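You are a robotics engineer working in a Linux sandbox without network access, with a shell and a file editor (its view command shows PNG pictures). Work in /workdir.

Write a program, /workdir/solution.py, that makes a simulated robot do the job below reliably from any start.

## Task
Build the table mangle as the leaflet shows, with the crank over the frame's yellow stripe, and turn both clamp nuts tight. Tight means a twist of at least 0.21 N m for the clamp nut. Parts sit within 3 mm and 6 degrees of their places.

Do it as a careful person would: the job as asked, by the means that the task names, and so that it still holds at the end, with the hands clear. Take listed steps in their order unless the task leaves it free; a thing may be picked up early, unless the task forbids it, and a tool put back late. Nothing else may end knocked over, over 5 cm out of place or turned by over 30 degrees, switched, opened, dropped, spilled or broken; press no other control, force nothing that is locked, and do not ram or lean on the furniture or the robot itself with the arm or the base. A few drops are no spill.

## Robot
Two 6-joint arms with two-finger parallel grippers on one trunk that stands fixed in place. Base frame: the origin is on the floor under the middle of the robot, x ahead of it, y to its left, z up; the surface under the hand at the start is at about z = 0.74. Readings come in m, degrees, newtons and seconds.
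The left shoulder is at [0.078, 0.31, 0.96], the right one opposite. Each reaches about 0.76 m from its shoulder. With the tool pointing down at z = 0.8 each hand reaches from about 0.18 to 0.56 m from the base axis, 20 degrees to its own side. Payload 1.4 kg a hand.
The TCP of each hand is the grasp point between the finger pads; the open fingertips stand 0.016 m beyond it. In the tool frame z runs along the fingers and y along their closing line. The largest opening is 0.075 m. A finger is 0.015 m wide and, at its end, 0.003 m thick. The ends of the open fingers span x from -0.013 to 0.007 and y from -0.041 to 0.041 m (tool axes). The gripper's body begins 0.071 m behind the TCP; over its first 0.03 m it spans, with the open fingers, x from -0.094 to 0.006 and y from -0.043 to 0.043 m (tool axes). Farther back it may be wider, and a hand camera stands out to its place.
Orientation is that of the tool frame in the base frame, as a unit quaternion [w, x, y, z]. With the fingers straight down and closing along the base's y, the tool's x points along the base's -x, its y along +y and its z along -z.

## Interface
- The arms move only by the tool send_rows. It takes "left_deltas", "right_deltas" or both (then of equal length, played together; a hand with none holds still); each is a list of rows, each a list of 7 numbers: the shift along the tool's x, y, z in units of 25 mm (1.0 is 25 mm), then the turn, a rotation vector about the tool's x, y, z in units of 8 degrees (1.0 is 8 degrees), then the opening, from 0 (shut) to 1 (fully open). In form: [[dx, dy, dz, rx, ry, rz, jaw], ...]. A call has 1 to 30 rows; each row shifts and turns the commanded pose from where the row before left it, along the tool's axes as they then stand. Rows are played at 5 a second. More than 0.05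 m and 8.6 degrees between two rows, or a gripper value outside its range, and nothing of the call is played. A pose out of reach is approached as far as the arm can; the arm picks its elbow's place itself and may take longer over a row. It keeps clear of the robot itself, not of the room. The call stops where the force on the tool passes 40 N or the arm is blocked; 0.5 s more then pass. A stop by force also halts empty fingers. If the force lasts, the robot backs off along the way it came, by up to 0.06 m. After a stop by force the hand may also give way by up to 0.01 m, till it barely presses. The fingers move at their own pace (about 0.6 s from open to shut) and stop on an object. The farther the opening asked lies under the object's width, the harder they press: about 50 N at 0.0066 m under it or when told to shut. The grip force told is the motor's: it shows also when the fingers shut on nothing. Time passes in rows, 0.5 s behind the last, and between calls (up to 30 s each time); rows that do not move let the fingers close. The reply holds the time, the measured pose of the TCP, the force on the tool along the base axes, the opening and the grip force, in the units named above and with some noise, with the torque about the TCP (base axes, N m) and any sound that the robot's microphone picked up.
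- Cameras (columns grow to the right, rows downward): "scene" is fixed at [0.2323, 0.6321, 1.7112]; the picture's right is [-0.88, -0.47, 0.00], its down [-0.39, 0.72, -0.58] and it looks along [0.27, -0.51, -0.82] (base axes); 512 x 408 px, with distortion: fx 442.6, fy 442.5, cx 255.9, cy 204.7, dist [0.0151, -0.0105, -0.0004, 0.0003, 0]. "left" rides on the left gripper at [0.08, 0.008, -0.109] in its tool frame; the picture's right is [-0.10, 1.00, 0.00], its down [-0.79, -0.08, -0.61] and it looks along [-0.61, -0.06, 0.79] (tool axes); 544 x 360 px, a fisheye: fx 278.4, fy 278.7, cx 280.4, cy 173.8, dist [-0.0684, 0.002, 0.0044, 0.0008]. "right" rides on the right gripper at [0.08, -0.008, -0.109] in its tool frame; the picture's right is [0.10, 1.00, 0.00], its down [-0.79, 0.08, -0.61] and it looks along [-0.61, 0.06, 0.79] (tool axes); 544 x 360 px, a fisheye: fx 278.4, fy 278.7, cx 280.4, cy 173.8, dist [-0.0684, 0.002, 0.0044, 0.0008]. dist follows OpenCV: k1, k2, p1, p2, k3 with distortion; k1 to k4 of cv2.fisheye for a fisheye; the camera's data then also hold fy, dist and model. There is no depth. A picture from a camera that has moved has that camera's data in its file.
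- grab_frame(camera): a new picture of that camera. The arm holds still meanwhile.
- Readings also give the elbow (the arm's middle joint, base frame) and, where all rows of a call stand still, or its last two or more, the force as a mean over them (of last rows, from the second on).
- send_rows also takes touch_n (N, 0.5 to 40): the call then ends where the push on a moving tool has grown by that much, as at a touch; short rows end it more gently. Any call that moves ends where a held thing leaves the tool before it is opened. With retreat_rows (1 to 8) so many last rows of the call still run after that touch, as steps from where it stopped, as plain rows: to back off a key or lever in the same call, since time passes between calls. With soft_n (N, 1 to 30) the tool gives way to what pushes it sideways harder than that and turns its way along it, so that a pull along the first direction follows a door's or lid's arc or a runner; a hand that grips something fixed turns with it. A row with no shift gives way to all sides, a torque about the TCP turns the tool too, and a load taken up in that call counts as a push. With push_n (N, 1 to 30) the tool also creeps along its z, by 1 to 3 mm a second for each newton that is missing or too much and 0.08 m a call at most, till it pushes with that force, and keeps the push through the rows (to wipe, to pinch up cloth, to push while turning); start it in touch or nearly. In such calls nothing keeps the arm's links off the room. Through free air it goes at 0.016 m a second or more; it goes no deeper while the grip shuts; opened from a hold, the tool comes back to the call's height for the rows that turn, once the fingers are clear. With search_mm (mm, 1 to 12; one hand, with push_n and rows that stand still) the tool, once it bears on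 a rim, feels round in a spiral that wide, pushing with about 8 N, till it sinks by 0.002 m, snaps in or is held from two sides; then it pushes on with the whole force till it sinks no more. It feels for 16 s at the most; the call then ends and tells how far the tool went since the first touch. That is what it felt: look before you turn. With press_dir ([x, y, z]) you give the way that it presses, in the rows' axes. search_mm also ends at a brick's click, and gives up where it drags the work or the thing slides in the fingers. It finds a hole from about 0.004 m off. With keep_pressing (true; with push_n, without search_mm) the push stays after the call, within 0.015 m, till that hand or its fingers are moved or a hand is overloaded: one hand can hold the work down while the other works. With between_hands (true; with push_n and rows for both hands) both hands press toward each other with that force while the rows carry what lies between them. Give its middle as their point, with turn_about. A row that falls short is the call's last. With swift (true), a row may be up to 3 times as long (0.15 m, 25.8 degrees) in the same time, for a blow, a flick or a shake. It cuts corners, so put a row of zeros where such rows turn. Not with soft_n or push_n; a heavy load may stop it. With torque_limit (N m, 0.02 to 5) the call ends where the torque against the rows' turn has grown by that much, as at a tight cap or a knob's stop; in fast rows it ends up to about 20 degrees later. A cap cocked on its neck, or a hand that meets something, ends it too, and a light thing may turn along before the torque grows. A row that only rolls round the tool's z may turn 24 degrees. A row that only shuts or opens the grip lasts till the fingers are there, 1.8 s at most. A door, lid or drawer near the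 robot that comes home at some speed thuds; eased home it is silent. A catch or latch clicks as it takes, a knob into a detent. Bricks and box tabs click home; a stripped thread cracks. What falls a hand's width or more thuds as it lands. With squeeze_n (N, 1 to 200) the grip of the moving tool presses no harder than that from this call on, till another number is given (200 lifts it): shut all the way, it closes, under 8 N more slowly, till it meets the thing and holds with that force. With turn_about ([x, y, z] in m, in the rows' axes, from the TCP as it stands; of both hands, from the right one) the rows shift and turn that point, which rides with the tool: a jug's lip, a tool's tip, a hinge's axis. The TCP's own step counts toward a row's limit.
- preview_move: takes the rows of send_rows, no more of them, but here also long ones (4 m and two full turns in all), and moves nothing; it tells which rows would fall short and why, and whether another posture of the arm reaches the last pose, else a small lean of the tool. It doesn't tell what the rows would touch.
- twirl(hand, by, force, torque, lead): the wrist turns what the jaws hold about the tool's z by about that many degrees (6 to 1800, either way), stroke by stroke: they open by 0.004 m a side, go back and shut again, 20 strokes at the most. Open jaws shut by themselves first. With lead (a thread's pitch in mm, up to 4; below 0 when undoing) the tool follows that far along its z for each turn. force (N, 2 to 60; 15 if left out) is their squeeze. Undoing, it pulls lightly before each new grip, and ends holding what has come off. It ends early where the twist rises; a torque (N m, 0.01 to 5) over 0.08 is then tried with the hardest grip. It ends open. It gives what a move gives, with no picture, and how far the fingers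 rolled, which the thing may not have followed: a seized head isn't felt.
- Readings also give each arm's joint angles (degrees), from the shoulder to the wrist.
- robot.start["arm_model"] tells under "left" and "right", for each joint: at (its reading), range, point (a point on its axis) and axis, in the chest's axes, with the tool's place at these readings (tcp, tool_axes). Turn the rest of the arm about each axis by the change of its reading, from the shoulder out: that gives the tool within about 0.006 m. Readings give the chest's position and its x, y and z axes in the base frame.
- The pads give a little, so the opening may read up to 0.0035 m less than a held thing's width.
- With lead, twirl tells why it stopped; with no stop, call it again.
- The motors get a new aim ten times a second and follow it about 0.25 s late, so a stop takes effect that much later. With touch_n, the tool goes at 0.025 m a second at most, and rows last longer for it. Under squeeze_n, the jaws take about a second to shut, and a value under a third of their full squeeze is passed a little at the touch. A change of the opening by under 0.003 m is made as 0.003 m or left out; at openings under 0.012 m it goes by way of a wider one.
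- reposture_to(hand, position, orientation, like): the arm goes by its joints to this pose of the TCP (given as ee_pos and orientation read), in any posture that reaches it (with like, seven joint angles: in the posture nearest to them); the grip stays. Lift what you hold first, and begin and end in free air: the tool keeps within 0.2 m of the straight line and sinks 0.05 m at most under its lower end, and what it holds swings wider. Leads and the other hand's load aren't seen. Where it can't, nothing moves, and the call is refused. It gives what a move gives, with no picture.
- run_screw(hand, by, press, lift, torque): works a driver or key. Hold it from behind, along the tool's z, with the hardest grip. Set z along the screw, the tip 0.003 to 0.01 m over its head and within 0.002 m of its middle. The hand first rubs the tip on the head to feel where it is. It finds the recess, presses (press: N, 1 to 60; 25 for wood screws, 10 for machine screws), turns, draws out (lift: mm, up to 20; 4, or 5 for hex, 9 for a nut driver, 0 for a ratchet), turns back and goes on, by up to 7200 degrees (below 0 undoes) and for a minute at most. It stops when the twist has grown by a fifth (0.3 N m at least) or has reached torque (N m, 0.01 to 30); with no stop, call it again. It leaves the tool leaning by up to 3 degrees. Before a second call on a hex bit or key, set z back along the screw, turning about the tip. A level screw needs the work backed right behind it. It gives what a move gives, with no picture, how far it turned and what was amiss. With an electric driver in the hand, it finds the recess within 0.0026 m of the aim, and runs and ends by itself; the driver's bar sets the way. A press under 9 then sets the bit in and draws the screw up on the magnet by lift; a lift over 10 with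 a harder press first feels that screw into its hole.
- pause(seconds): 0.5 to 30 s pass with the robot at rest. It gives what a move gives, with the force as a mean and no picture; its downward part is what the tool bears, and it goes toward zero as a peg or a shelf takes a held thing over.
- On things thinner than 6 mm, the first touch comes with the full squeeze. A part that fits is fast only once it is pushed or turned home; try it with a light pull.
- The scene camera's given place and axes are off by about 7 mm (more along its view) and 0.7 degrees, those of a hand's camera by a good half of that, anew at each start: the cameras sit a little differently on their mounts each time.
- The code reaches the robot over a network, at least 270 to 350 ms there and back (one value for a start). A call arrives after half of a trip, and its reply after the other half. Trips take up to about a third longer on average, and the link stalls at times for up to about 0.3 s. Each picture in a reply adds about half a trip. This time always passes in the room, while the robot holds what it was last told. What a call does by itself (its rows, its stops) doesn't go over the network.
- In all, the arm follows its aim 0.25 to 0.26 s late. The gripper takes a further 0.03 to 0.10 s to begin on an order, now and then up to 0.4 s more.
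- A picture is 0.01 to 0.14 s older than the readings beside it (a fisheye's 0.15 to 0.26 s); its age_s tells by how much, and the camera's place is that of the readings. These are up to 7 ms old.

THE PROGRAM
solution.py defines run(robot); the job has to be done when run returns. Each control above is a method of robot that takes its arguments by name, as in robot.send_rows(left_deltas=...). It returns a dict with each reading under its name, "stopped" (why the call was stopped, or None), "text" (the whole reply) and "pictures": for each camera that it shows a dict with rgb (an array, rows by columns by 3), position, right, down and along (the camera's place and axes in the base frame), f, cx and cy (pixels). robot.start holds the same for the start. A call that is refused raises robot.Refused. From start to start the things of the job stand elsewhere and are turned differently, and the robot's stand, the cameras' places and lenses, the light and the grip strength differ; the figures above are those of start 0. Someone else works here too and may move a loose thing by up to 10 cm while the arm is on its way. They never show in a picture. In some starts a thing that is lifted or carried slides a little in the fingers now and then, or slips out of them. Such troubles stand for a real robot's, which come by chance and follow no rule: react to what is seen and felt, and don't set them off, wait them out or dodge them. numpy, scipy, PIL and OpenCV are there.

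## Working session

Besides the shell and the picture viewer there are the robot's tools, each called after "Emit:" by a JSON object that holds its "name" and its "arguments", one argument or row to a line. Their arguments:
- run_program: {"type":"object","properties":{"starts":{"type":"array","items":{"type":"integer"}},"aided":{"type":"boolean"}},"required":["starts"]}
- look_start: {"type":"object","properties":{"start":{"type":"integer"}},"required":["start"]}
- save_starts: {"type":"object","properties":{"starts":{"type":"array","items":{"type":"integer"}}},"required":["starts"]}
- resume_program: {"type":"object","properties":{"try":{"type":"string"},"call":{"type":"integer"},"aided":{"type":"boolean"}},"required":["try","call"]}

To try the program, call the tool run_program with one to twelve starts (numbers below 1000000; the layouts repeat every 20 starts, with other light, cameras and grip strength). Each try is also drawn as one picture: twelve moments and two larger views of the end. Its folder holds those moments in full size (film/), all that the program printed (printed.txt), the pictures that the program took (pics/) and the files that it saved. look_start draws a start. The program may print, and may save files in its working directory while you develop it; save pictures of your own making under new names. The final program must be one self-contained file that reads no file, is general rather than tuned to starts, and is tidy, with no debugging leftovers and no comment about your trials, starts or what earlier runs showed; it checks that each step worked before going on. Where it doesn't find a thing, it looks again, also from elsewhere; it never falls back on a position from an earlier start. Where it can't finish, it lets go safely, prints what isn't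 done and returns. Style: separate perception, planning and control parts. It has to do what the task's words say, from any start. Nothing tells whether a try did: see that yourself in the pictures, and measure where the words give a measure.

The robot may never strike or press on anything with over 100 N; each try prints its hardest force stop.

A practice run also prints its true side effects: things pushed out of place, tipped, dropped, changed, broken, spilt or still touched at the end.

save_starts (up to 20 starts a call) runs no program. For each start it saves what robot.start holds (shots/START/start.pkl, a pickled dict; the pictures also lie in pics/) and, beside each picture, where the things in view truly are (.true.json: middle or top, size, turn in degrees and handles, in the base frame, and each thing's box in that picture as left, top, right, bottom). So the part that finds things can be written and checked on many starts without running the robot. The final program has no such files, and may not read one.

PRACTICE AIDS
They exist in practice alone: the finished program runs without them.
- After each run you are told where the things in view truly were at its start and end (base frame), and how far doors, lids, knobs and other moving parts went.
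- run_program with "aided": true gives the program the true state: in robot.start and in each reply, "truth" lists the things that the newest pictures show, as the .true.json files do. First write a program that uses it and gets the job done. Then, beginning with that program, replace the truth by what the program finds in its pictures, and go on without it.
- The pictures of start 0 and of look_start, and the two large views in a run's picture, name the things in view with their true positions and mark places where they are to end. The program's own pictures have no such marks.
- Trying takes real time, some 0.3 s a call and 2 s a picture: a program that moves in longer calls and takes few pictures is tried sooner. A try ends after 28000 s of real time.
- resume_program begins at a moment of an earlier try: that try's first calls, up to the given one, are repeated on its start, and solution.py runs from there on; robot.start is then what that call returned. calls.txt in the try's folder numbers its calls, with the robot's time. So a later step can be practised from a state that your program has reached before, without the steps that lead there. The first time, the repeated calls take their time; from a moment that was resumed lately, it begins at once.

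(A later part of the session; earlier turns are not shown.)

```bash
cd /workdir; cat src/j_job.py
```

```text
# ======================================================================================
# The job
# ======================================================================================

# Where the left camera looks from, and its tool's yaw and tilt; the right one mirrors them.
SURVEY_VIEWS = [((0.22, 0.30, 1.12), -35, -5), ((0.27, 0.12, 1.11), -10, 0), ((0.33, 0.24, 1.11), -85, -10),
                ((0.44, 0.38, 1.07), -70, 10), ((0.26, 0.30, 1.10), 45, -5), ((0.20, 0.38, 1.12), 0, -10)]
AT_REST = np.array([28, 0, 86, 78, 0, 0.0])
PATIENCE = 7
HAUL_FORCE, RUB_FORCE = 13, 3
TIGHT = 0.30


def seated(kind, T, seat):
    """The pose at the seat that is nearest to T among those that are as good as the seat itself."""
    if kind.spin is None:
        ways = [seat @ turn for _, turn in variants(kind)]
        return min(ways, key=lambda way: gap(way, T)[1])
    have, want = T[:3, kind.spin], seat[:3, kind.spin]
    if kind.reversible and have @ want < 0:
        want = -want
    swing = np.cross(have, want)
    return pose(rot(unit(swing) * math.atan2(np.linalg.norm(swing), have @ want)) @ T[:3, :3], seat[:3, 3])


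def ends_of(kind):
    return np.array([[kind.ends, 0, 0], [-kind.ends, 0, 0]])


class Job:
    def __init__(self, robot):
        belief = Belief()
        self.arms = [Arm(belief, side, robot.start) for side in SIDES]
        self.drive, self.sight = Drive(robot, self.arms), Sight(robot, belief, self.arms)
        self.frame_placed = False

    # ---- what is where ----------------------------------------------------------------

    @property
    def frame(self):
        return self.sight.frame

    def parts(self, *kinds):
        return [thing for thing in self.sight.things if thing.kind in kinds]

    def room(self, *without):
        bodies = [thing.body for thing in self.sight.things if thing not in without and not thing.lost]
        return Room(self.sight.ground, bodies if self.frame else [(UNSEEN, np.eye(4))])

    def seat_room(self, kind, F):
        """The frame at F with the parts that go in before this kind."""
        before = STEPS[:STEPS.index(kind)]
        return Room(self.sight.ground, [(FRAME.shape, F)] + [(k.shape, F @ seat) for k in before for seat in k.seats])

    def share_out_seats(self, F):
        for kind in STEPS:
            parts = sorted(self.parts(kind), key=lambda part: part.pose()[1, 3])
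            for part, seat in zip(parts, sorted(kind.seats, key=lambda seat: (F @ seat)[1, 3] - 0.5 * (F @ seat)[0, 3])):
                part.seat = seat

    # ---- moving about -----------------------------------------------------------------

    def other(self, arm):
        return self.arms[1 - self.arms.index(arm)]

    def room_for(self, arm, *without):
        other = self.other(arm)
        return self.room(arm.held, *without).plus(arm_bodies(other, other.joints.q, other.opening) +
                                                  [(UPPER_ARM_SHAPE, links(other.side, other.joints.q)[1])])

    def path_to(self, arm, H):
        load = arm.held and (arm.held.kind.shape, arm.held.T)
        goal = arm.joints_for(H)
        return joint_room(goal) > 0.5 and plan_path(arm, self.room_for(arm), goal, max(arm.opening, arm.jaw), load)

    def travel(self, arm, H, settle=False):
        """Goes to a pose round whatever is in the way."""
        path = self.path_to(arm, H) or self.withdraw(self.other(arm)) and self.path_to(arm, H)
        if not path:
            raise Setback(f"no way for the {arm.side} arm")
        self.drive.follow(arm, path, settle)

    def withdraw(self, arm):
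        """Takes an idle arm out of the way. Returns whether it has moved."""
        rest = arm.tool_at(AT_REST * [SIDES[arm.side], 1, 1, 1, 1, 1])
        path = gap(arm.hand.pose(), rest)[0] > 0.08 and not arm.held and self.path_to(arm, rest)
        if path:
            self.drive.follow(arm, path)
        return bool(path)

    def rise(self, arm, height):
        self.drive.move(arm, arm.line(shift(z=height) @ arm.hand.pose(), 0.012))

    def turn_to(self, arm, thing, skip=0):
        """Takes a camera to where it has a good view of a thing. Returns whether it got there."""
        for H in vantages(arm, *thing.body, self.room_for(arm, thing))[skip:skip + 4]:
            path = self.path_to(arm, H)
            if path:
                self.drive.follow(arm, path)
                return True
        return False

    def survey(self):
        """Looks over the whole table with both hands."""
        pictures = []
        for arm in self.arms:
            self.withdraw(self.other(arm))
            arm.jaw, mirror = 0.05, SIDES[arm.side]
            for (x, y, z), yaw, tilt in SURVEY_VIEWS:
                R = tool_axes(mirror * yaw, tilt)
                path = self.path_to(arm, pose(R, (x, mirror * y, z) - R @ arm.mount[:3, 3]))
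                if path:
                    self.drive.follow(arm, path)
                    pictures.append(self.sight.look(arm, fingers=True))
        self.withdraw(self.arms[-1])
        self.sight.take_stock(pictures)

    # ---- taking and leaving parts -----------------------------------------------------

    def take(self, arm, part, planned):
        kind, before = part.kind, part.pose()
        hold = inv(upright(kind, before)) @ planned
        self.withdraw(self.other(arm))
        arm.jaw = kind.width + PLAY_TO_TAKE
        self.travel(arm, shift(z=HOVER) @ planned, settle=True)
        if not self.sight.spot(self.sight.look(arm), part, lying(kind, before, 6, 6)):
            part.lost = True
            raise Setback(f"a {kind.name} isn't where it was")
        H = upright(kind, part.pose()) @ hold
        if np.any(np.greater(gap(H, planned), (0.008, 10))):
            raise Setback(f"a {kind.name} has moved")
        self.drive.move(arm, arm.line(H, 0.006, shift(z=HOVER) @ H), settle=True)
        self.drive.align(arm, H, np.zeros((1, 3)), 1.3 * MM, tries=2)
        if gap(arm.hand.pose(), H)[0] > 4 * MM:
            raise Setback(f"the fingers didn't get round a {kind.name}")
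        self.drive.set_jaws({arm: 0.0}, squeeze_n=kind.squeeze)
        if abs(arm.opening - kind.width + MM) > 4 * MM:
            raise Setback(f"the fingers didn't close on a {kind.name}")
        part.hand_over(arm.hand, np.zeros((6, 6)))
        part.T[1, 3] = 0
        part.loosen(self.grip_doubt(part, 0.6, 1.5))
        arm.held = part
        self.rise(arm, HOVER)

    @staticmethod
    def grip_doubt(part, millimetres, degrees):
        return in_own_axes(part.kind, part.T[:3, :3].T, spread(millimetres, degrees))

    def check_held(self, arm, watcher=None):
        """Sees how the part sits in the fingers."""
        part = arm.held
        part.loosen(self.grip_doubt(part, 0.25, 0.3))
        if not arm.holds():
            raise Setback(f"a {part.kind.name} slipped out")
        for eye in (arm, watcher) if watcher else (arm,):
            self.sight.spot(self.sight.look(eye), part, self.grip_doubt(part, 4, 7))

    def let_go(self, arm, parent, rise):
        part = arm.held
        self.drive.relax(arm)
        arm.held = None
        self.drive.set_jaws({arm: part.kind.width + PLAY_TO_LEAVE})
        T = part.pose()
        part.put(parent, inv(parent.pose()) @ T if parent else T,
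                 in_own_axes(part.kind, np.eye(3), spread(1.5, np.array([2, 1, 1]) if part.kind.ends > 0.05 else 2.5)))
        self.rise(arm, rise)

    def set_down(self, arm, transfer):
        """Leaves the part on the table."""
        part, spot = arm.held, transfer.site.T
        self.travel(arm, shift(z=HOVER) @ transfer.leave)
        self.check_held(arm)
        T = seated(part.kind, transfer.leave @ part.T, spot)
        T[2, 3] += TABLE - apply(T, part.kind.shape.corners)[:, 2].min()
        self.lower(arm, T @ inv(part.T))
        self.let_go(arm, None, HOVER)
        T = seated(part.kind, part.pose(), pose(rz(heading(part.pose())), (*part.pose()[:2, 3], spot[2, 3])))
        part.put(None, T, lying(part.kind, T, 2, 3))
        part.lost = not self.sight.spot(self.sight.look(arm), part, lying(part.kind, T, 6, 8))

    def put_aside(self, arm):
        """Leaves what the hand holds on the nearest free spot."""
        part = arm.held
        hold = inv(upright(part.kind, part.pose())) @ arm.hand.pose()
        transfer = way_down(arm, part.kind, hold, self.room(part), part.pose()[:3, 3])
        if not transfer:
            raise Setback(f"no place for a {part.kind.name}")
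        self.withdraw(self.other(arm))
        self.set_down(arm, transfer)

    def lower(self, arm, H):
        """Goes straight down to H, and a little further so that the part bears lightly."""
        height = arm.hand.pose()[2, 3] - H[2, 3]
        qs = arm.line(shift(z=-3 * MM) @ H, 0.004, shift(z=height) @ H)
        bearing = np.clip(np.arange(len(qs))[::-1] / 3, 0, 1)
        orders = [arm.order_for(q, bearing=share) for q, share in zip(qs, bearing)]
        self.drive.bear(arm, dithered(orders) + fading(orders[-1], 8, 2.0))

    def rub(self, arm, top, width=6.5 * MM, turns=3):
        """Rests the part lightly on the rim of its seat and rubs it round, so that it drops in."""
        middle, push = (top @ arm.held.T)[:3, 3], -RUB_FORCE * UP
        spiral = []
        for radius, angle in zip(np.linspace(1.7 * MM, width, 10 * turns), np.arange(10 * turns) * 2 * np.pi / 10):
            sway = pose(rz(radius / 0.0065 * math.sin(1.6 * angle)), radius * rz(math.degrees(angle))[0] + middle)
            spiral.append(arm.order_for(arm.aim(sway @ shift(*-middle) @ top), push))
        touch, press = arm.order_for(arm.aim(shift(z=-1.5 * MM) @ top)), arm.order_for(arm.aim(top), push)
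        self.drive.bear(arm, [*np.linspace(arm.order, touch, 4)[1:], *np.linspace(touch, press, 4)[1:],
                              *dithered(spiral), *fading(press, 5, 2.0)])

    def slide_down(self, arm, H):
        """Lowers a part that has entered its seat to H, in stages. Returns False where it catches."""
        height = arm.hand.pose()[2, 3] - H[2, 3]
        for stage in np.linspace(height, 3 * MM, int((height + 0.02) / 0.03) + 1)[1:]:
            qs = arm.line(shift(z=stage) @ H, 0.003, shift(z=arm.hand.pose()[2, 3] - H[2, 3]) @ H)
            self.drive.bear(arm, dithered([arm.order_for(q) for q in qs]) + fading(arm.order_for(qs[-1]), 6, 2.0))
            if arm.hand.pose()[2, 3] - H[2, 3] > stage + 6 * MM:
                return False
        self.rub(arm, H, 3.5 * MM, 2)
        return True

    def offset_from_seat(self, part):
        """How far each end of the part is from its place: sideways and upward."""
        T = inv(self.frame.pose()) @ part.pose()
        miss = apply(T, ends_of(part.kind)) - apply(seated(part.kind, T, part.seat), ends_of(part.kind))
        return np.linalg.norm(miss[:, :2], axis=1).max(), miss[:, 2].max()

    def bring_over(self, arm, transfer, watcher):
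        """Lines the part up just above where it goes in. Returns the tool's pose with it seated."""
        part, kind = arm.held, arm.held.kind
        for tolerance in (1.2 * MM, 2.5 * MM, 2.5 * MM):
            self.check_held(arm, watcher)
            H = seated(kind, transfer.leave @ part.T, self.frame.pose() @ part.seat) @ inv(part.T)
            over = shift(z=kind.entry - part.seat[2, 3] + 3.5 * MM) @ H
            if not self.drive.align(arm, over, apply(part.T, ends_of(kind)), tolerance, tries=2):
                break
        return H

    def feel_in(self, arm, H):
        """Rubs the part on its seat and follows it down. Returns whether it went in."""
        part = arm.held
        ends, rim = apply(part.T, ends_of(part.kind)), shift(z=part.kind.entry - part.seat[2, 3]) @ H
        top = rim
        for _ in range(2):
            self.rub(arm, top)
            miss = apply(arm.hand.pose(), ends) - apply(rim, ends)
            if np.linalg.norm(miss[:, :2], axis=1).max() > 7 * MM:
                break
            if miss[:, 2].max() < -2 * MM and miss[:, 2].mean() < -3.5 * MM:
                return self.slide_down(arm, H)
            top = shift(*miss.mean(0) * [-0.7, -0.7, 0.7]) @ rim
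        return False

    def insert(self, arm, transfer):
        """Lowers the part into its seat. If a long one catches, the other hand comes to watch."""
        part, kind = arm.held, arm.held.kind
        above, watcher = shift(z=transfer.site.rise) @ transfer.leave, None
        self.travel(arm, above, settle=True)
        for attempt in range(5):
            if attempt > 1 and not kind.small and self.turn_to(self.other(arm), part, skip=attempt - 2):
                watcher = self.other(arm)
            if self.feel_in(arm, self.bring_over(arm, transfer, watcher)):
                self.check_held(arm, watcher)
                sideways, height = self.offset_from_seat(part)
                if sideways < 3.5 * MM and height < 3 * MM:
                    self.let_go(arm, self.frame, transfer.site.rise + 0.015)
                    self.sight.spot(self.sight.look(arm), part)
                    return
            self.frame.loosen(lying(FRAME, self.frame.T, 0.5, 0.2))
            self.drive.move(arm, dithered(arm.line(above, 0.004)), settle=True)
        raise Setback(f"a {kind.name} doesn't go in")

    # ---- the nuts ---------------------------------------------------------------------

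    def round_nut(self, arm, nut, tilt, yaws, push=0.0):
        """Orders that take the tool through these yaws on a nut, which keeps to its stud."""
        centre = apply(self.frame.pose(), [*nut.seat[:2, 3], max(nut.T[2, 3], NUT_HOME) + 4.5 * MM])
        return [arm.order_for(arm.aim(hold_at(centre, tilt, yaw)), -push * UP) for yaw in yaws]

    def grip_nut(self, arm, nut, tilt, yaws, squeeze):
        """Swings the open fingers through the yaws and shuts them on the nut."""
        orders = self.round_nut(arm, nut, tilt, yaws)
        self.drive.bear(arm, orders + fading(orders[-1], 4, 2.0))
        self.drive.set_jaws({arm: 0.0}, squeeze_n=squeeze)
        if abs(arm.opening - NUT.width) > 3 * MM:
            raise Setback("the fingers didn't close on a clamp nut")

    def leave_nut(self, arm):
        self.drive.relax(arm)
        self.drive.set_jaws({arm: NUT.width + PLAY_TO_TAKE})

    def wrench(self, arm, nut, tilt, yaws, idle):
        """Turns the gripped nut on by small steps. Returns the last yaw and whether it is tight."""
        yaw, twists = yaws[0], [0.0, 0.0]
        while yaw > yaws[-1] and min(twists[-2:]) < TIGHT:
            step = 15 if max(twists[-2:]) < 0.08 else np.clip((TIGHT - twists[-1]) / 0.03, 2, 8)
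            yaw = max(yaw - step, yaws[-1])
            self.drive.bear(arm, self.round_nut(arm, nut, tilt, [yaw] * 2, push=1))
            twists.append(self.drive.twist(arm) - idle)
        return yaw, min(twists[-2:]) >= TIGHT

    def tighten(self, nut):
        """Runs a nut down its stud with a light grip, and pulls it tight with a hard one."""
        centre = apply(self.frame.pose(), [*nut.seat[:2, 3], NUT_HOME + 4.5 * MM])
        arm, tilt, yaws = max(((arm, tilt, stroke(arm, centre, tilt, self.room(nut)))
                               for tilt in (20, 30, 12) for arm in self.arms), key=lambda way: min(len(way[2]), 22))
        if len(yaws) < 8:
            raise Setback("no room to turn a clamp nut")
        self.withdraw(self.other(arm))
        arm.jaw = NUT.width + PLAY_TO_TAKE
        self.travel(arm, hold_at(centre + 0.03 * UP, tilt, yaws[0]), settle=True)
        self.see_nut(arm, nut)
        self.drive.move(arm, arm.line(hold_at(centre + (nut.T[2, 3] - NUT_HOME) * UP, tilt, yaws[0]), 0.006))
        yaw, idle, tight = yaws[0], [0.04], False
        for count in range(1, 12 * 48 // len(yaws)):
            running = nut.T[2, 3] > NUT_HOME + 1.3 * MM and idle[-1] < 0.15
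            self.grip_nut(arm, nut, tilt, [back for back in yaws[::-1] if back >= yaw], 18 if running else 200)
            if running:
                self.drive.bear(arm, self.round_nut(arm, nut, tilt, yaws[:1] + yaws + yaws[-1:], push=2.5))
                yaw, idle = yaws[-1], idle + [self.drive.twist(arm)]
            else:
                yaw, tight = self.wrench(arm, nut, tilt, yaws, np.clip(np.median(idle), 0.02, 0.1))
                idle.append(0.04)
            self.leave_nut(arm)
            nut.T = shift(z=-NUT_PITCH * (yaws[0] - yaw) / 360) @ nut.T
            if tight:
                break
            if count % 5 == 0:
                self.see_nut(arm, nut)
        self.rise(arm, 0.03)
        self.see_nut(arm, nut)
        if not tight or nut.T[2, 3] > NUT_HOME + 3 * MM:
            raise Setback("a clamp nut doesn't run down and get tight")
        nut.tight = True

    def see_nut(self, arm, nut):
        nut.loosen(in_own_axes(NUT, np.eye(3), spread(np.array([0.3, 0.3, 1.0]), 0.3)))
        self.sight.spot(self.sight.look(arm), nut)

    # ---- the frame --------------------------------------------------------------------

    def pull(self, pull):
        """Slides the frame by its wings."""
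        arms = list(pull.grips)
        for arm in self.arms:
            self.withdraw(arm)
        for arm, G in pull.grips.items():
            arm.jaw = WING_PLAY
            self.travel(arm, shift(z=HOVER) @ self.frame.pose() @ G, settle=True)
            self.sight.look(arm)
            self.drive.move(arm, arm.line(self.frame.pose() @ G, 0.008), settle=True)
        self.drive.set_jaws({arm: 0.0 for arm in arms}, squeeze_n=200)
        if all(abs(arm.opening - 0.0135) < 4 * MM for arm in arms):
            self.haul(pull)
        self.drive.set_jaws({arm: WING_PLAY for arm in arms})
        for arm in arms:
            self.rise(arm, HOVER)
        for arm in arms:
            self.sight.look(arm)

    def haul(self, pull):
        """Pulls back and upward, so that the force passes near the soft joints of the wrists."""
        grips = {arm: inv(self.frame.pose()) @ arm.hand.pose() for arm in pull.grips}
        poses = [T for a, b in zip(pull.poses, pull.poses[1:]) for T in (blend(a, b, 0.5), b)]
        orders = {}
        for arm, G in grips.items():
            ahead = unit(np.gradient([(F @ G)[:3, 3] for F in poses], axis=0))
            qs = [arm.order_for(arm.aim(F @ G), HAUL_FORCE * (way + 0.7 * UP)) for F, way in zip(poses, ahead)]
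            orders[arm] = list(np.linspace(arm.order, qs[0], 8)[1:]) + qs + [qs[-1]] * 3
        self.drive.play(orders)
        self.drive.relax(*grips)
        guesses = [arm.hand.pose() @ inv(G) for arm, G in grips.items()]
        T = blend(guesses[0], guesses[-1], 0.5)
        T = pose(rz(heading(T)), (*T[:2, 3], self.frame.T[2, 3]))
        self.frame.put(None, T, lying(FRAME, T, 6, 3))

    def carry(self, part, transfer):
        self.take(transfer.rig, part, transfer.take)
        self.set_down(transfer.rig, transfer)

    def clear_the_way(self, pulls):
        """Puts each small part where the frame won't pass and from where it can go straight in."""
        F = pulls[-1].poses[-1] if pulls else self.frame.pose()
        swept = [(FRAME.shape, T) for pull in pulls for T in pull.poses] + [(CRANK_ROOM, F)]
        spare = Ground.distances(~Ground.footprint(swept))
        self.share_out_seats(F)
        for part in sorted(self.parts(BLOCK, SPRING, NUT), key=lambda part: part.pose()[0, 3]):
            kind, later = part.kind, self.room(part).plus([(FRAME.shape, F), (CRANK_ROOM, F)])
            seat = seat_site(kind, F, part.seat, self.seat_room(kind, F))
            straight = direct(self.arms, Site(kind, part.pose(), later), seat)
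            if straight and straight.cost < 8 and Ground.lookup(spare, part.pose()[:2, 3]) > kind.shape.radius + 0.01:
                continue
            route = plan_route(self.arms, Site(kind, part.pose(), self.room(part)), [seat], later, swept)
            if not route:
                raise Setback(f"no place for a {kind.name}")
            for transfer in route[:-1]:
                self.carry(part, transfer)

    def place_frame(self):
        for _ in range(6):
            pulls = plan_pulls(self.arms, self.frame.pose(), self.room(self.frame, *self.parts(BLOCK, SPRING, NUT)))
            self.clear_the_way(pulls)
            if not pulls:
                return
            self.pull(pulls[0])

    # ---- the steps --------------------------------------------------------------------

    def fit_part(self, part):
        kind = part.kind
        for _ in range(4):
            seat = seat_site(kind, self.frame.pose(), part.seat, self.seat_room(kind, self.frame.pose()))
            route = plan_route(self.arms, Site(kind, part.pose(), self.room(part)), [seat])
            if not route:
                break
            if len(route) == 1:
                self.take(route[0].rig, part, route[0].take)
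                return self.insert(route[0].rig, route[0])
            self.carry(part, route[0])
        raise Setback(f"no way to bring a {kind.name}")

    def empty_hands(self):
        for arm in self.arms:
            if arm.held and not arm.holds():
                arm.held.put(None, arm.held.pose(), spread(50, 30))
                arm.held.lost, arm.held = True, None
            if arm.held:
                self.put_aside(arm)
            elif arm.jaw == 0:
                self.drive.relax(arm)
                self.drive.set_jaws({arm: arm.opening + PLAY_TO_TAKE})

    def next_step(self):
        """Does what comes next on the leaflet. Returns False once nothing is left."""
        self.empty_hands()
        if self.sight.missing():
            self.survey()
            if self.sight.missing():
                raise Setback("not found: " + ", ".join(kind.name for kind in self.sight.missing()))
        if not self.frame_placed:
            self.place_frame()
            self.frame_placed = True
        loose = [part for kind in STEPS for part in self.parts(kind) if part.parent is not self.frame]
        slack = [nut for nut in self.parts(NUT) if not nut.tight]
        if loose:
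            self.fit_part(loose[0])
        elif slack:
            self.tighten(slack[0])
        return bool(loose or slack)

    def build(self):
        """Returns what went wrong if the job has to be given up, else None."""
        in_a_row = 0
        while True:
            try:
                if not self.next_step():
                    return None
                in_a_row = 0
            except Setback as setback:
                in_a_row += 1
                if in_a_row == PATIENCE:
                    return setback
```

```bash
cd /workdir; cat src/a_geometry.py src/b_kinematics.py src/c_solids.py src/d_shapes.py
```

```text
"""Builds the table mangle: drip pan, rollers, blocks, springs, boards, top bar and nuts.

Lengths are in metres and poses are 4 x 4 matrices; the shapes of the parts are in millimetres.
"""
import collections
import functools
import itertools
import math

import cv2
import numpy as np
from scipy.ndimage import gaussian_filter1d
from scipy.sparse.csgraph import dijkstra
from scipy.spatial import ConvexHull
from scipy.spatial.transform import Rotation

MM = 0.001
UP = np.array([0.0, 0.0, 1.0])


# ======================================================================================
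# Geometry
# ======================================================================================

def rot(vector):
    return cv2.Rodrigues(np.asarray(vector, float))[0]


def rotvec(R):
    sine = np.array([R[2, 1] - R[1, 2], R[0, 2] - R[2, 0], R[1, 0] - R[0, 1]]) / 2
    size, cosine = math.sqrt(sine @ sine), (np.trace(R) - 1) / 2
    if cosine < -0.99:
        return Rotation.from_matrix(R).as_rotvec()
    return sine * math.atan2(size, cosine) / max(size, 1e-12)


def rx(degrees):
    return rot([np.radians(degrees), 0, 0])


def ry(degrees):
    return rot([0, np.radians(degrees), 0])


def rz(degrees):
    return rot([0, 0, np.radians(degrees)])


def pose(R=None, p=(0, 0, 0)):
    T = np.eye(4)
    if R is not None:
        T[:3, :3] = R
    T[:3, 3] = p
    return T


def shift(x=0.0, y=0.0, z=0.0):
    return pose(None, (x, y, z))


def inv(T):
    return pose(T[:3, :3].T, -T[:3, :3].T @ T[:3, 3])


def apply(T, points):
    return np.asarray(points) @ T[:3, :3].T + T[:3, 3]


def screw(x):
    """The pose after a small steady motion with velocity x[:3] and turn x[3:]."""
    half = rot(x[3:] / 2)
    return pose(half @ half, half @ x[:3])


def unscrew(T):
    turn = rotvec(T[:3, :3])
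    return np.r_[rot(-turn / 2) @ T[:3, 3], turn]


def adjoint(T):
    """Takes such motions from the frame T to the frame that T is given in."""
    A = np.zeros((6, 6))
    A[:3, :3] = A[3:, 3:] = T[:3, :3]
    A[:3, 3:] = np.cross(T[:3, 3], T[:3, :3].T).T
    return A


def spread(millimetres, degrees):
    """The covariance of a pose, from one or three deviations each of place and turn."""
    return np.diag(np.r_[np.ones(3) * millimetres * MM, np.ones(3) * np.radians(degrees)] ** 2)


def blend(A, B, share):
    turn = rotvec(A[:3, :3].T @ B[:3, :3])
    return pose(A[:3, :3] @ rot(turn * share), A[:3, 3] + share * (B[:3, 3] - A[:3, 3]))


def gap(A, B):
    """Distance and angle (degrees) between two poses."""
    turn = rotvec(A[:3, :3].T @ B[:3, :3])
    return np.linalg.norm(A[:3, 3] - B[:3, 3]), np.degrees(np.linalg.norm(turn))


def heading(T):
    return np.degrees(np.arctan2(T[1, 0], T[0, 0]))


def wrap(degrees, period=360.0):
    return (degrees + period / 2) % period - period / 2


def unit(v):
    return v / np.maximum(np.linalg.norm(v, axis=-1, keepdims=True), 1e-12)


# ======================================================================================
# Kinematics of the arms (joint angles in degrees)
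# ======================================================================================

SIDES = {"left": 1, "right": -1}
TABLE = 0.74
DOWN = np.diag([-1.0, 1.0, -1.0])
JOINT_AXES = np.array([[0, 0, 1], [0, 1, 0], [0, 1, 0], [0, 1, 0], [1, 0, 0], [0, 0, 1]], float)
JOINT_POINTS = np.array([[0, 0, 0], [0.02, 0, 0], [0.02, 0, 0.264], [0.265, 0, 0.324],
                         [0.265, 0, 0.25], [0.265, 0, 0.2147]])
JOINT_REST = np.array([0, 0, 90, 90, 0, 0.0])
JOINT_LOW = np.array([-120, -88, 0, -88, -88, -118.0])
JOINT_HIGH = np.array([120, 118, 175, 88, 88, 118.0])
TOOL_AT_REST = pose(DOWN, (0.221, 0, 0.0837))
WRIST_IN_TOOL = np.array([-0.044, 0, -0.1663])
UPPER_ARM, FOREARM, FOREARM_BEND = 0.264, math.hypot(0.245, 0.06), math.atan2(0.06, 0.245)


def arm_base(side):
    return np.array([0.06, 0.3 * SIDES[side], 0.96])


def tool_axes(yaw, tilt=0.0, roll=0.0):
    """Fingers down with the camera behind them, then tilted forward and turned."""
    return rz(yaw) @ ry(-tilt) @ rx(roll) @ DOWN


def links(side, q):
    """How each of the six links is displaced from the posture of rest."""
    T, chain = pose(None, arm_base(side)), []
    for axis, point, angle in zip(JOINT_AXES, JOINT_POINTS, np.radians(q - JOINT_REST)):
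        R = rot(axis * angle)
        T = T @ pose(R, point - R @ point)
        chain.append(T)
    return np.array(chain)


def forward(side, q):
    return links(side, q)[-1] @ TOOL_AT_REST


def joint_twists(side, q, about=(0, 0, 0)):
    """Columns: the velocity of a point and the turn that each joint gives, per radian."""
    chain = links(side, q)
    axes = np.einsum("jab,jb->ja", chain[:, :3, :3], JOINT_AXES)
    points = np.einsum("jab,jb->ja", chain[:, :3, :3], JOINT_POINTS) + chain[:, :3, 3]
    return np.c_[np.cross(axes, np.asarray(about) - points), axes].T


def inverse(side, T):
    """Joint angles for a pose of the tool, or None if it is too far away."""
    x, y, z = T[:3, 3] + T[:3, :3] @ WRIST_IN_TOOL - arm_base(side)
    swing = math.degrees(math.atan2(y, x))
    R = rz(-swing) @ T[:3, :3]
    sway = math.degrees(math.asin(min(1.0, max(-1.0, R[1, 2]))))
    pitch = math.atan2(-R[0, 2], -R[2, 2])
    rest = (ry(math.degrees(pitch)) @ rx(sway)).T @ R @ DOWN
    out, up = math.hypot(x, y) - 0.02 + 0.074 * math.sin(pitch), z + 0.074 * math.cos(pitch)
    cosine = (out ** 2 + up ** 2 - UPPER_ARM ** 2 - FOREARM ** 2) / (2 * UPPER_ARM * FOREARM)
    if abs(cosine) > 1:
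        return None
    bend = math.acos(cosine)
    shoulder = math.atan2(out, up) - math.atan2(FOREARM * math.sin(bend), UPPER_ARM + FOREARM * cosine)
    elbow = bend + FOREARM_BEND
    return np.array([swing, *np.degrees([shoulder, elbow, math.pi + pitch - shoulder - elbow]),
                     sway, heading(rest)])


def joint_room(q):
    """Degrees left to the nearest end of a joint's range, or millimetres to the end of the reach."""
    if q is None:
        return -math.inf
    slack = (UPPER_ARM + FOREARM) / MM * (1 - math.cos((math.radians(q[2]) - FOREARM_BEND) / 2))
    return min(np.min(q - JOINT_LOW), np.min(JOINT_HIGH - q), slack)


# ======================================================================================
# Shapes: every thing is a union of convex solids
# ======================================================================================

PAINTS = {
    "table": (214, 172, 116), "green": (42, 108, 64), "yellow": (232, 196, 44),
    "steel": (150, 145, 140), "brass": (170, 112, 30), "cream": (232, 220, 184),
    "grey": (108, 110, 112), "zinc": (104, 106, 104), "pine": (224, 176, 112),
    "white": (226, 218, 200), "red": (170, 30, 26), "black": (46, 44, 44),
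    "brown": (140, 92, 54), "handle": (168, 84, 44), "hole": (40, 32, 22),
    "tin": (170, 152, 112), "finger": (48, 46, 44), "bulk": (48, 46, 44),
}
PAINT = {name: i for i, name in enumerate(PAINTS)}


class Solid:
    """The convex hull of some points (mm). The edges of "bulk" are too rough to be looked for."""

    def __init__(self, points, paint):
        self.points = np.asarray(points, float) * MM
        self.paint = PAINT[paint]
        hull = ConvexHull(self.points)
        planes = hull.equations
        first = np.unique(np.round(planes * [1, 1, 1, 10], 4) + 0.0, axis=0, return_index=True)[1]
        self.planes = planes[first]
        self.edges = []
        for face, (corners, others) in enumerate(zip(hull.simplices, hull.neighbors)):
            for k, other in enumerate(others):
                if other > face and planes[face, :3] @ planes[other, :3] < 0.9995:
                    ends = self.points[np.delete(corners, k)]
                    self.edges.append((*ends, planes[face, :3], planes[other, :3]))


def box(xs, ys, zs, paint):
    return Solid(list(itertools.product(xs, ys, zs)), paint)


def plate(xs, outline, paint):
    """A convex outline in y and z, drawn out along x."""
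    return Solid([(x, y, z) for x in xs for y, z in outline], paint)


def rod(axis, ends, radii, paint, at=(0, 0), sides=16):
    """A round body along the axis (0, 1 or 2), whose other two coordinates are `at`."""
    turns = np.arange(sides) * 2 * np.pi / sides
    ring = (1 + (np.pi / sides) ** 2 / 6) * np.c_[np.cos(turns), np.sin(turns)]
    return Solid([np.insert(p, axis, end) for end, radius in zip(ends, np.ones(len(ends)) * radii)
                  for p in radius * ring + at], paint)


def hole(radius, height, at=(0, 0)):
    return rod(2, (height - 0.1, height + 0.1), radius, "hole", at)


class Shape:
    """Solids in one frame, with points sampled along their edges."""

    def __init__(self, solids, spacing=1.5):
        self.solids = solids
        self.planes = np.vstack([s.planes for s in solids])
        self.starts = np.cumsum([0] + [len(s.planes) for s in solids[:-1]])
        self.paints = np.array([s.paint for s in solids])
        self.corners = np.vstack([s.points for s in solids])
        self.low, self.high = self.corners.min(0), self.corners.max(0)
        self.middle, self.radius = (self.low + self.high) / 2, np.linalg.norm(self.high - self.low) / 2
        rows = []
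        for solid in solids:
            for a, b, left, right in solid.edges:
                length = np.linalg.norm(b - a)
                if length > 0.5 * MM:
                    count = int(np.ceil(length / (spacing * MM)))
                    along = a + (np.arange(count)[:, None] + 0.5) / count * (b - a)
                    rows.append(np.c_[along, np.tile([*(b - a) / count, *left, *right, solid.paint],
                                                     (count, 1))])
        self.points, self.steps, self.left, self.right, paint = np.split(np.vstack(rows), [3, 6, 9, 12], 1)
        self.sharp = paint[:, 0] != PAINT["bulk"]
        self.rounded = np.sum(self.left * self.right, 1) > 0.82
        probes = np.vstack([self.corners, self.points])
        self.probes = probes[np.unique(np.round(probes / (4 * MM)), axis=0, return_index=True)[1]]

    def distance(self, points, most):
        """A lower bound of the distance to the nearest of the points, up to `most`."""
        near = points[np.all((points > self.low - most) & (points < self.high + most), 1)]
        beyond = self.planes[:, :3] @ near.T + self.planes[:, 3:]
        return np.maximum.reduceat(beyond, self.starts).min(initial=most)

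    def cast(self, eye, rays):
        """Inverse depth (0 for a miss), paint and face normal that rays from the eye meet."""
        room = -(self.planes[:, :3] @ eye + self.planes[:, 3])
        room[np.abs(room) < 1e-7] = 1e-7
        nearness = (self.planes[:, :3] / room[:, None]).astype("f4") @ rays.T.astype("f4")
        best = np.zeros(len(rays), "f4")
        paint, face = np.zeros(len(rays), int), np.zeros(len(rays), int)
        for solid, start in zip(self.solids, self.starts):
            span = np.arange(start, start + len(solid.planes))
            front, back = span[room[span] < 0], span[room[span] > 0]
            if len(front):
                enter = nearness[front].min(0)
                hit = np.flatnonzero((enter > best) & (enter > nearness[back].max(0)))
                best[hit], paint[hit] = enter[hit], solid.paint
                face[hit] = front[nearness[np.ix_(front, hit)].argmin(0)]
        return best, paint, self.planes[face, :3]


BOTH = (1, -1)
QUARTERS = tuple(itertools.product(BOTH, BOTH))


@functools.lru_cache(64)
def hand_shape(side, opening):
    """The gripper with its camera, in the tool's frame, at an opening in millimetres."""
    cuts = [(14.3, (5.7, -5.8), (0.3, 3.2)), (-7.4, (3.3, -22), (0.2, 8.5)),
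            (-50, (6.2, -68), (4.6, 22.9)), (-70, (6.2, -94), (4.6, 25))]
    half, mirror, solids = opening / 2, SIDES[side], []
    for sign in BOTH:
        rings = [[(x, sign * (half + y), z) for x in xs for y in ys] for z, xs, ys in cuts]
        solids += [Solid(a + b, paint) for a, b, paint in zip(rings, rings[1:], ("finger", "finger", "bulk"))]
    camera = np.array(list(itertools.product((-11, 11), (-11, 11), (-20, 4)))) @ ry(-37.5).T
    solids += [box((-20, 6.2), (mirror * (half - 34.8), mirror * (half + 5)), (-72, -65.1), "finger"),
               box((-90, 0), (-47, 47), (-98, -71), "bulk"),
               rod(2, (-200, -98), 33, "bulk", (-44, 0), sides=8)]
    strut = box((-20, 80), (3 * mirror, 13 * mirror), (-120, -110), "bulk")
    return Shape(solids), Shape([Solid(camera + (80, 8 * mirror, -109), "bulk"), strut])


UPPER_ARM_SHAPE = Shape([box((-20, 60), (-40, 40), (0, 300), "bulk")], spacing=8)
FOREARM_SHAPE = Shape([box((-20, 300), (-38, 38), (240, 360), "bulk")], spacing=8)
TRUNK_SHAPE = Shape([box((-100, 166), (-500, 500), (600, 860), "bulk"),
                     *(box((0, 118), (side * 242, side * 358), (860, 1010), "bulk") for side in BOTH)], spacing=8)
UNSEEN = Shape([box((380, 800), (-700, 700), (740, 932), "bulk")], spacing=20)


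def frame_shape():
    """The origin is on the table under the middle of the frame, and x points to the stripe."""
    solids = [box((-133.8, 133.8), (-74.2, 74.2), (4.6, 11.6), "green"),
              box((119.3, 133.6), (-68.7, 68.7), (11.6, 11.8), "yellow")]
    for end in BOTH:
        cheek = (end * 103.2, end * 116.7)
        solids += [box(cheek, (-29.6, 29.6), (11.6, 68), "green"),
                   rod(2, (167.8, 192), 2.8, "steel", (end * 110, end * 22), sides=12),
                   box((-98.8, 98.8), (end * 27.4, end * 30.4), (11.6, 17.3), "green"),
                   box((end * 96.5, end * 98.8), (-27.4, 27.4), (11.6, 17.3), "green")]
        for side in BOTH:
            post = [(12.9, 68), (29.6, 68), (29.6, 167.8), (14.5, 167.8), (12.9, 161)]
            wing = [(29.6, 45.8), (77.2, 77.4), (77.2, 81.6), (29.6, 81.6)]
            solids += [plate(cheek, [(side * y, z) for y, z in outline], "green") for outline in (post, wing)]
            solids.append(rod(2, (81.6, 93.5), 2.3, "steel", (end * 110, side * 56.5), sides=12))
    return Shape(solids)


def roller_shape(paint, *extras):
    solids = [rod(0, (-93.6, 93.6), 20.1, paint, sides=24), *extras]
    for end in BOTH:
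        solids += [rod(0, (end * 93.6, end * 102.2), (14.5, 12.6), "steel"),
                   rod(0, (end * 102.2, end * 119.8), 11.7, "brass")]
    return Shape(solids)


def block_shape():
    """The flanges lie on either side in y."""
    body = [(x * end, y, z) for end in BOTH for y in (-7.8, 7.8) for x, z in ((11.7, 0), (12.5, 1.8), (12.5, 17))]
    solids = [Solid(body, "white"), rod(2, (17, 25.3, 27), (3.3, 3.3, 2), "white", sides=12)]
    flange = [(13.1, 3.6), (13.1, 17), (7.8, 17), (7.8, 7), (9.6, 3.6)]
    return Shape(solids + [plate((-17.2, 17.2), [(side * y, z) for y, z in flange], "white") for side in BOTH])


class Kind:
    """A sort of thing and how it is handled. The fingers close along its y.

    spin: the axis about which its turn doesn't matter; reversible: it may go in end for end;
    seats: where it belongs in the frame (mm); entry: the height at which it would catch;
    ends: how far from its middle it has to fit; width, tip: its width between the fingers and the
    height of their tips; styles: the tool's tilts and shifts along x, the best first.
    """

    def __init__(self, name, shape, spin=None, reversible=True, seats=(), seat_turn=0, entry=0, ends=0,
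                 width=0, tip=0, styles=((15, 0), (30, 0), (0, 0), (45, 0)), squeeze=30, weight=0.0, level=0.0):
        self.name, self.shape, self.spin, self.reversible = name, shape, spin, reversible
        self.seats = [pose(rz(seat_turn), np.array(seat) * MM) for seat in seats]
        self.entry, self.ends, self.width, self.tip = entry * MM, ends * MM, width * MM, tip * MM
        self.styles, self.squeeze, self.weight = styles, squeeze, weight
        self.level = level * MM
        self.small = shape.radius < 0.04


LONG_STYLES = ((0, 3), (10, 0), (20, 0), (8, 18), (30, 0), (45, 0), (45, -20))
FRAME = Kind("frame", frame_shape(), reversible=False)
PAN = Kind("drip pan",
           Shape([Solid([(a * x, b * y, z) for a, b in QUARTERS for x, y, z in ((92, 24.3, 0), (94, 26.3, 19.6))], "tin"),
                  box((-94.2, 94.2), (-26.5, 26.5), (19.7, 20), "zinc")]),
           seats=[(0, 0, 12)], entry=17.5, ends=94, width=52, tip=8,
           styles=((0, 3), (8, 18), (15, 30), (30, 0), (45, 0), (45, -30)), squeeze=20, weight=1.0)
CRANK_ROLLER = Kind("crank roller",
                    roller_shape("cream", rod(0, (119.8, 132.7), 4.3, "steel", sides=12),
                                 box((132.7, 139), (-7, 7), (-55, 5), "steel"),
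                                 rod(0, (139, 182.5), 8.8, "handle", (0, -50.4), sides=12)),
                    spin=0, reversible=False, seats=[(0, 0, 80)], entry=180, ends=110, width=40, tip=-12,
                    styles=LONG_STYLES, squeeze=50, weight=3.0, level=20)
PRESSURE_ROLLER = Kind("pressure roller", roller_shape("grey"), spin=0, seats=[(0, 0, 120)], entry=180,
                       ends=110, width=40, tip=-12, styles=LONG_STYLES, squeeze=50, weight=3.0, level=20)
BLOCK = Kind("bearing block", block_shape(), seats=[(110, 0, 132), (-110, 0, 132)], seat_turn=90,
             entry=168, ends=15, width=26, tip=9)
SPRING = Kind("rubber spring", Shape([rod(2, (0, 17), 9, "red"), hole(4.5, 17)]), spin=2,
              seats=[(110, 0, 150), (-110, 0, 150)], entry=159, width=18, tip=6, squeeze=8)
BOARD = Kind("feed board",
             Shape([box((-122, 122), (-22, 22), (0.2, 8.8), "pine"), *(hole(3.8, 8.8, (end * 110, 0)) for end in BOTH)]),
             seats=[(0, 56.5, 82), (0, -56.5, 82)], entry=93.5, ends=110, width=44, tip=2,
             styles=((20, 0), (10, 0), (30, 0), (30, -20), (45, 0), (0, 0), (45, -30)), squeeze=45, weight=0.5)
BAR = Kind("top bar",
           Shape([box((-125, 125), (-30, 30), (0, 7), "green"), box((-60, 60), (-6.8, 6.8), (7, 27.5), "green"),
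                  *(hole(3.1, 7, (end * 110, end * 22)) for end in BOTH)]),
           seats=[(0, 0, 168)], entry=192, ends=110, width=14, tip=11,
           styles=LONG_STYLES, squeeze=50, weight=2.0)
NUT = Kind("clamp nut",
           Shape([rod(2, (0, 15), 14.2, "black", sides=24), rod(2, (14.9, 15.1), 4.8, "brass"), hole(2.9, 15.1)]),
           spin=2, seats=[(110, 22, 181.5), (-110, -22, 181.5)], entry=192, width=28.5, tip=3.5)
NUT_HOME, NUT_PITCH = 175 * MM, 1 * MM
ROLLER_REST = Kind("roller rest",
                   Shape([box((-82, 82), (-63, 63), (0, 6), "brown"),
                          *(box((a * 60, a * 76), (b * y, b * (y + 6)), (6, 28), "brown")
                            for a, b in QUARTERS for y in (8, 56))]))
RACK = Kind("ribbed board",
            Shape([box((-90, 90), (-115, 115), (0, 6), "brown"),
                   *(box((end * 66, end * 74), (-115, 115), (6, 14), "brown") for end in BOTH)]))
STEPS = (PAN, CRANK_ROLLER, PRESSURE_ROLLER, BLOCK, SPRING, BOARD, BAR, NUT)
```

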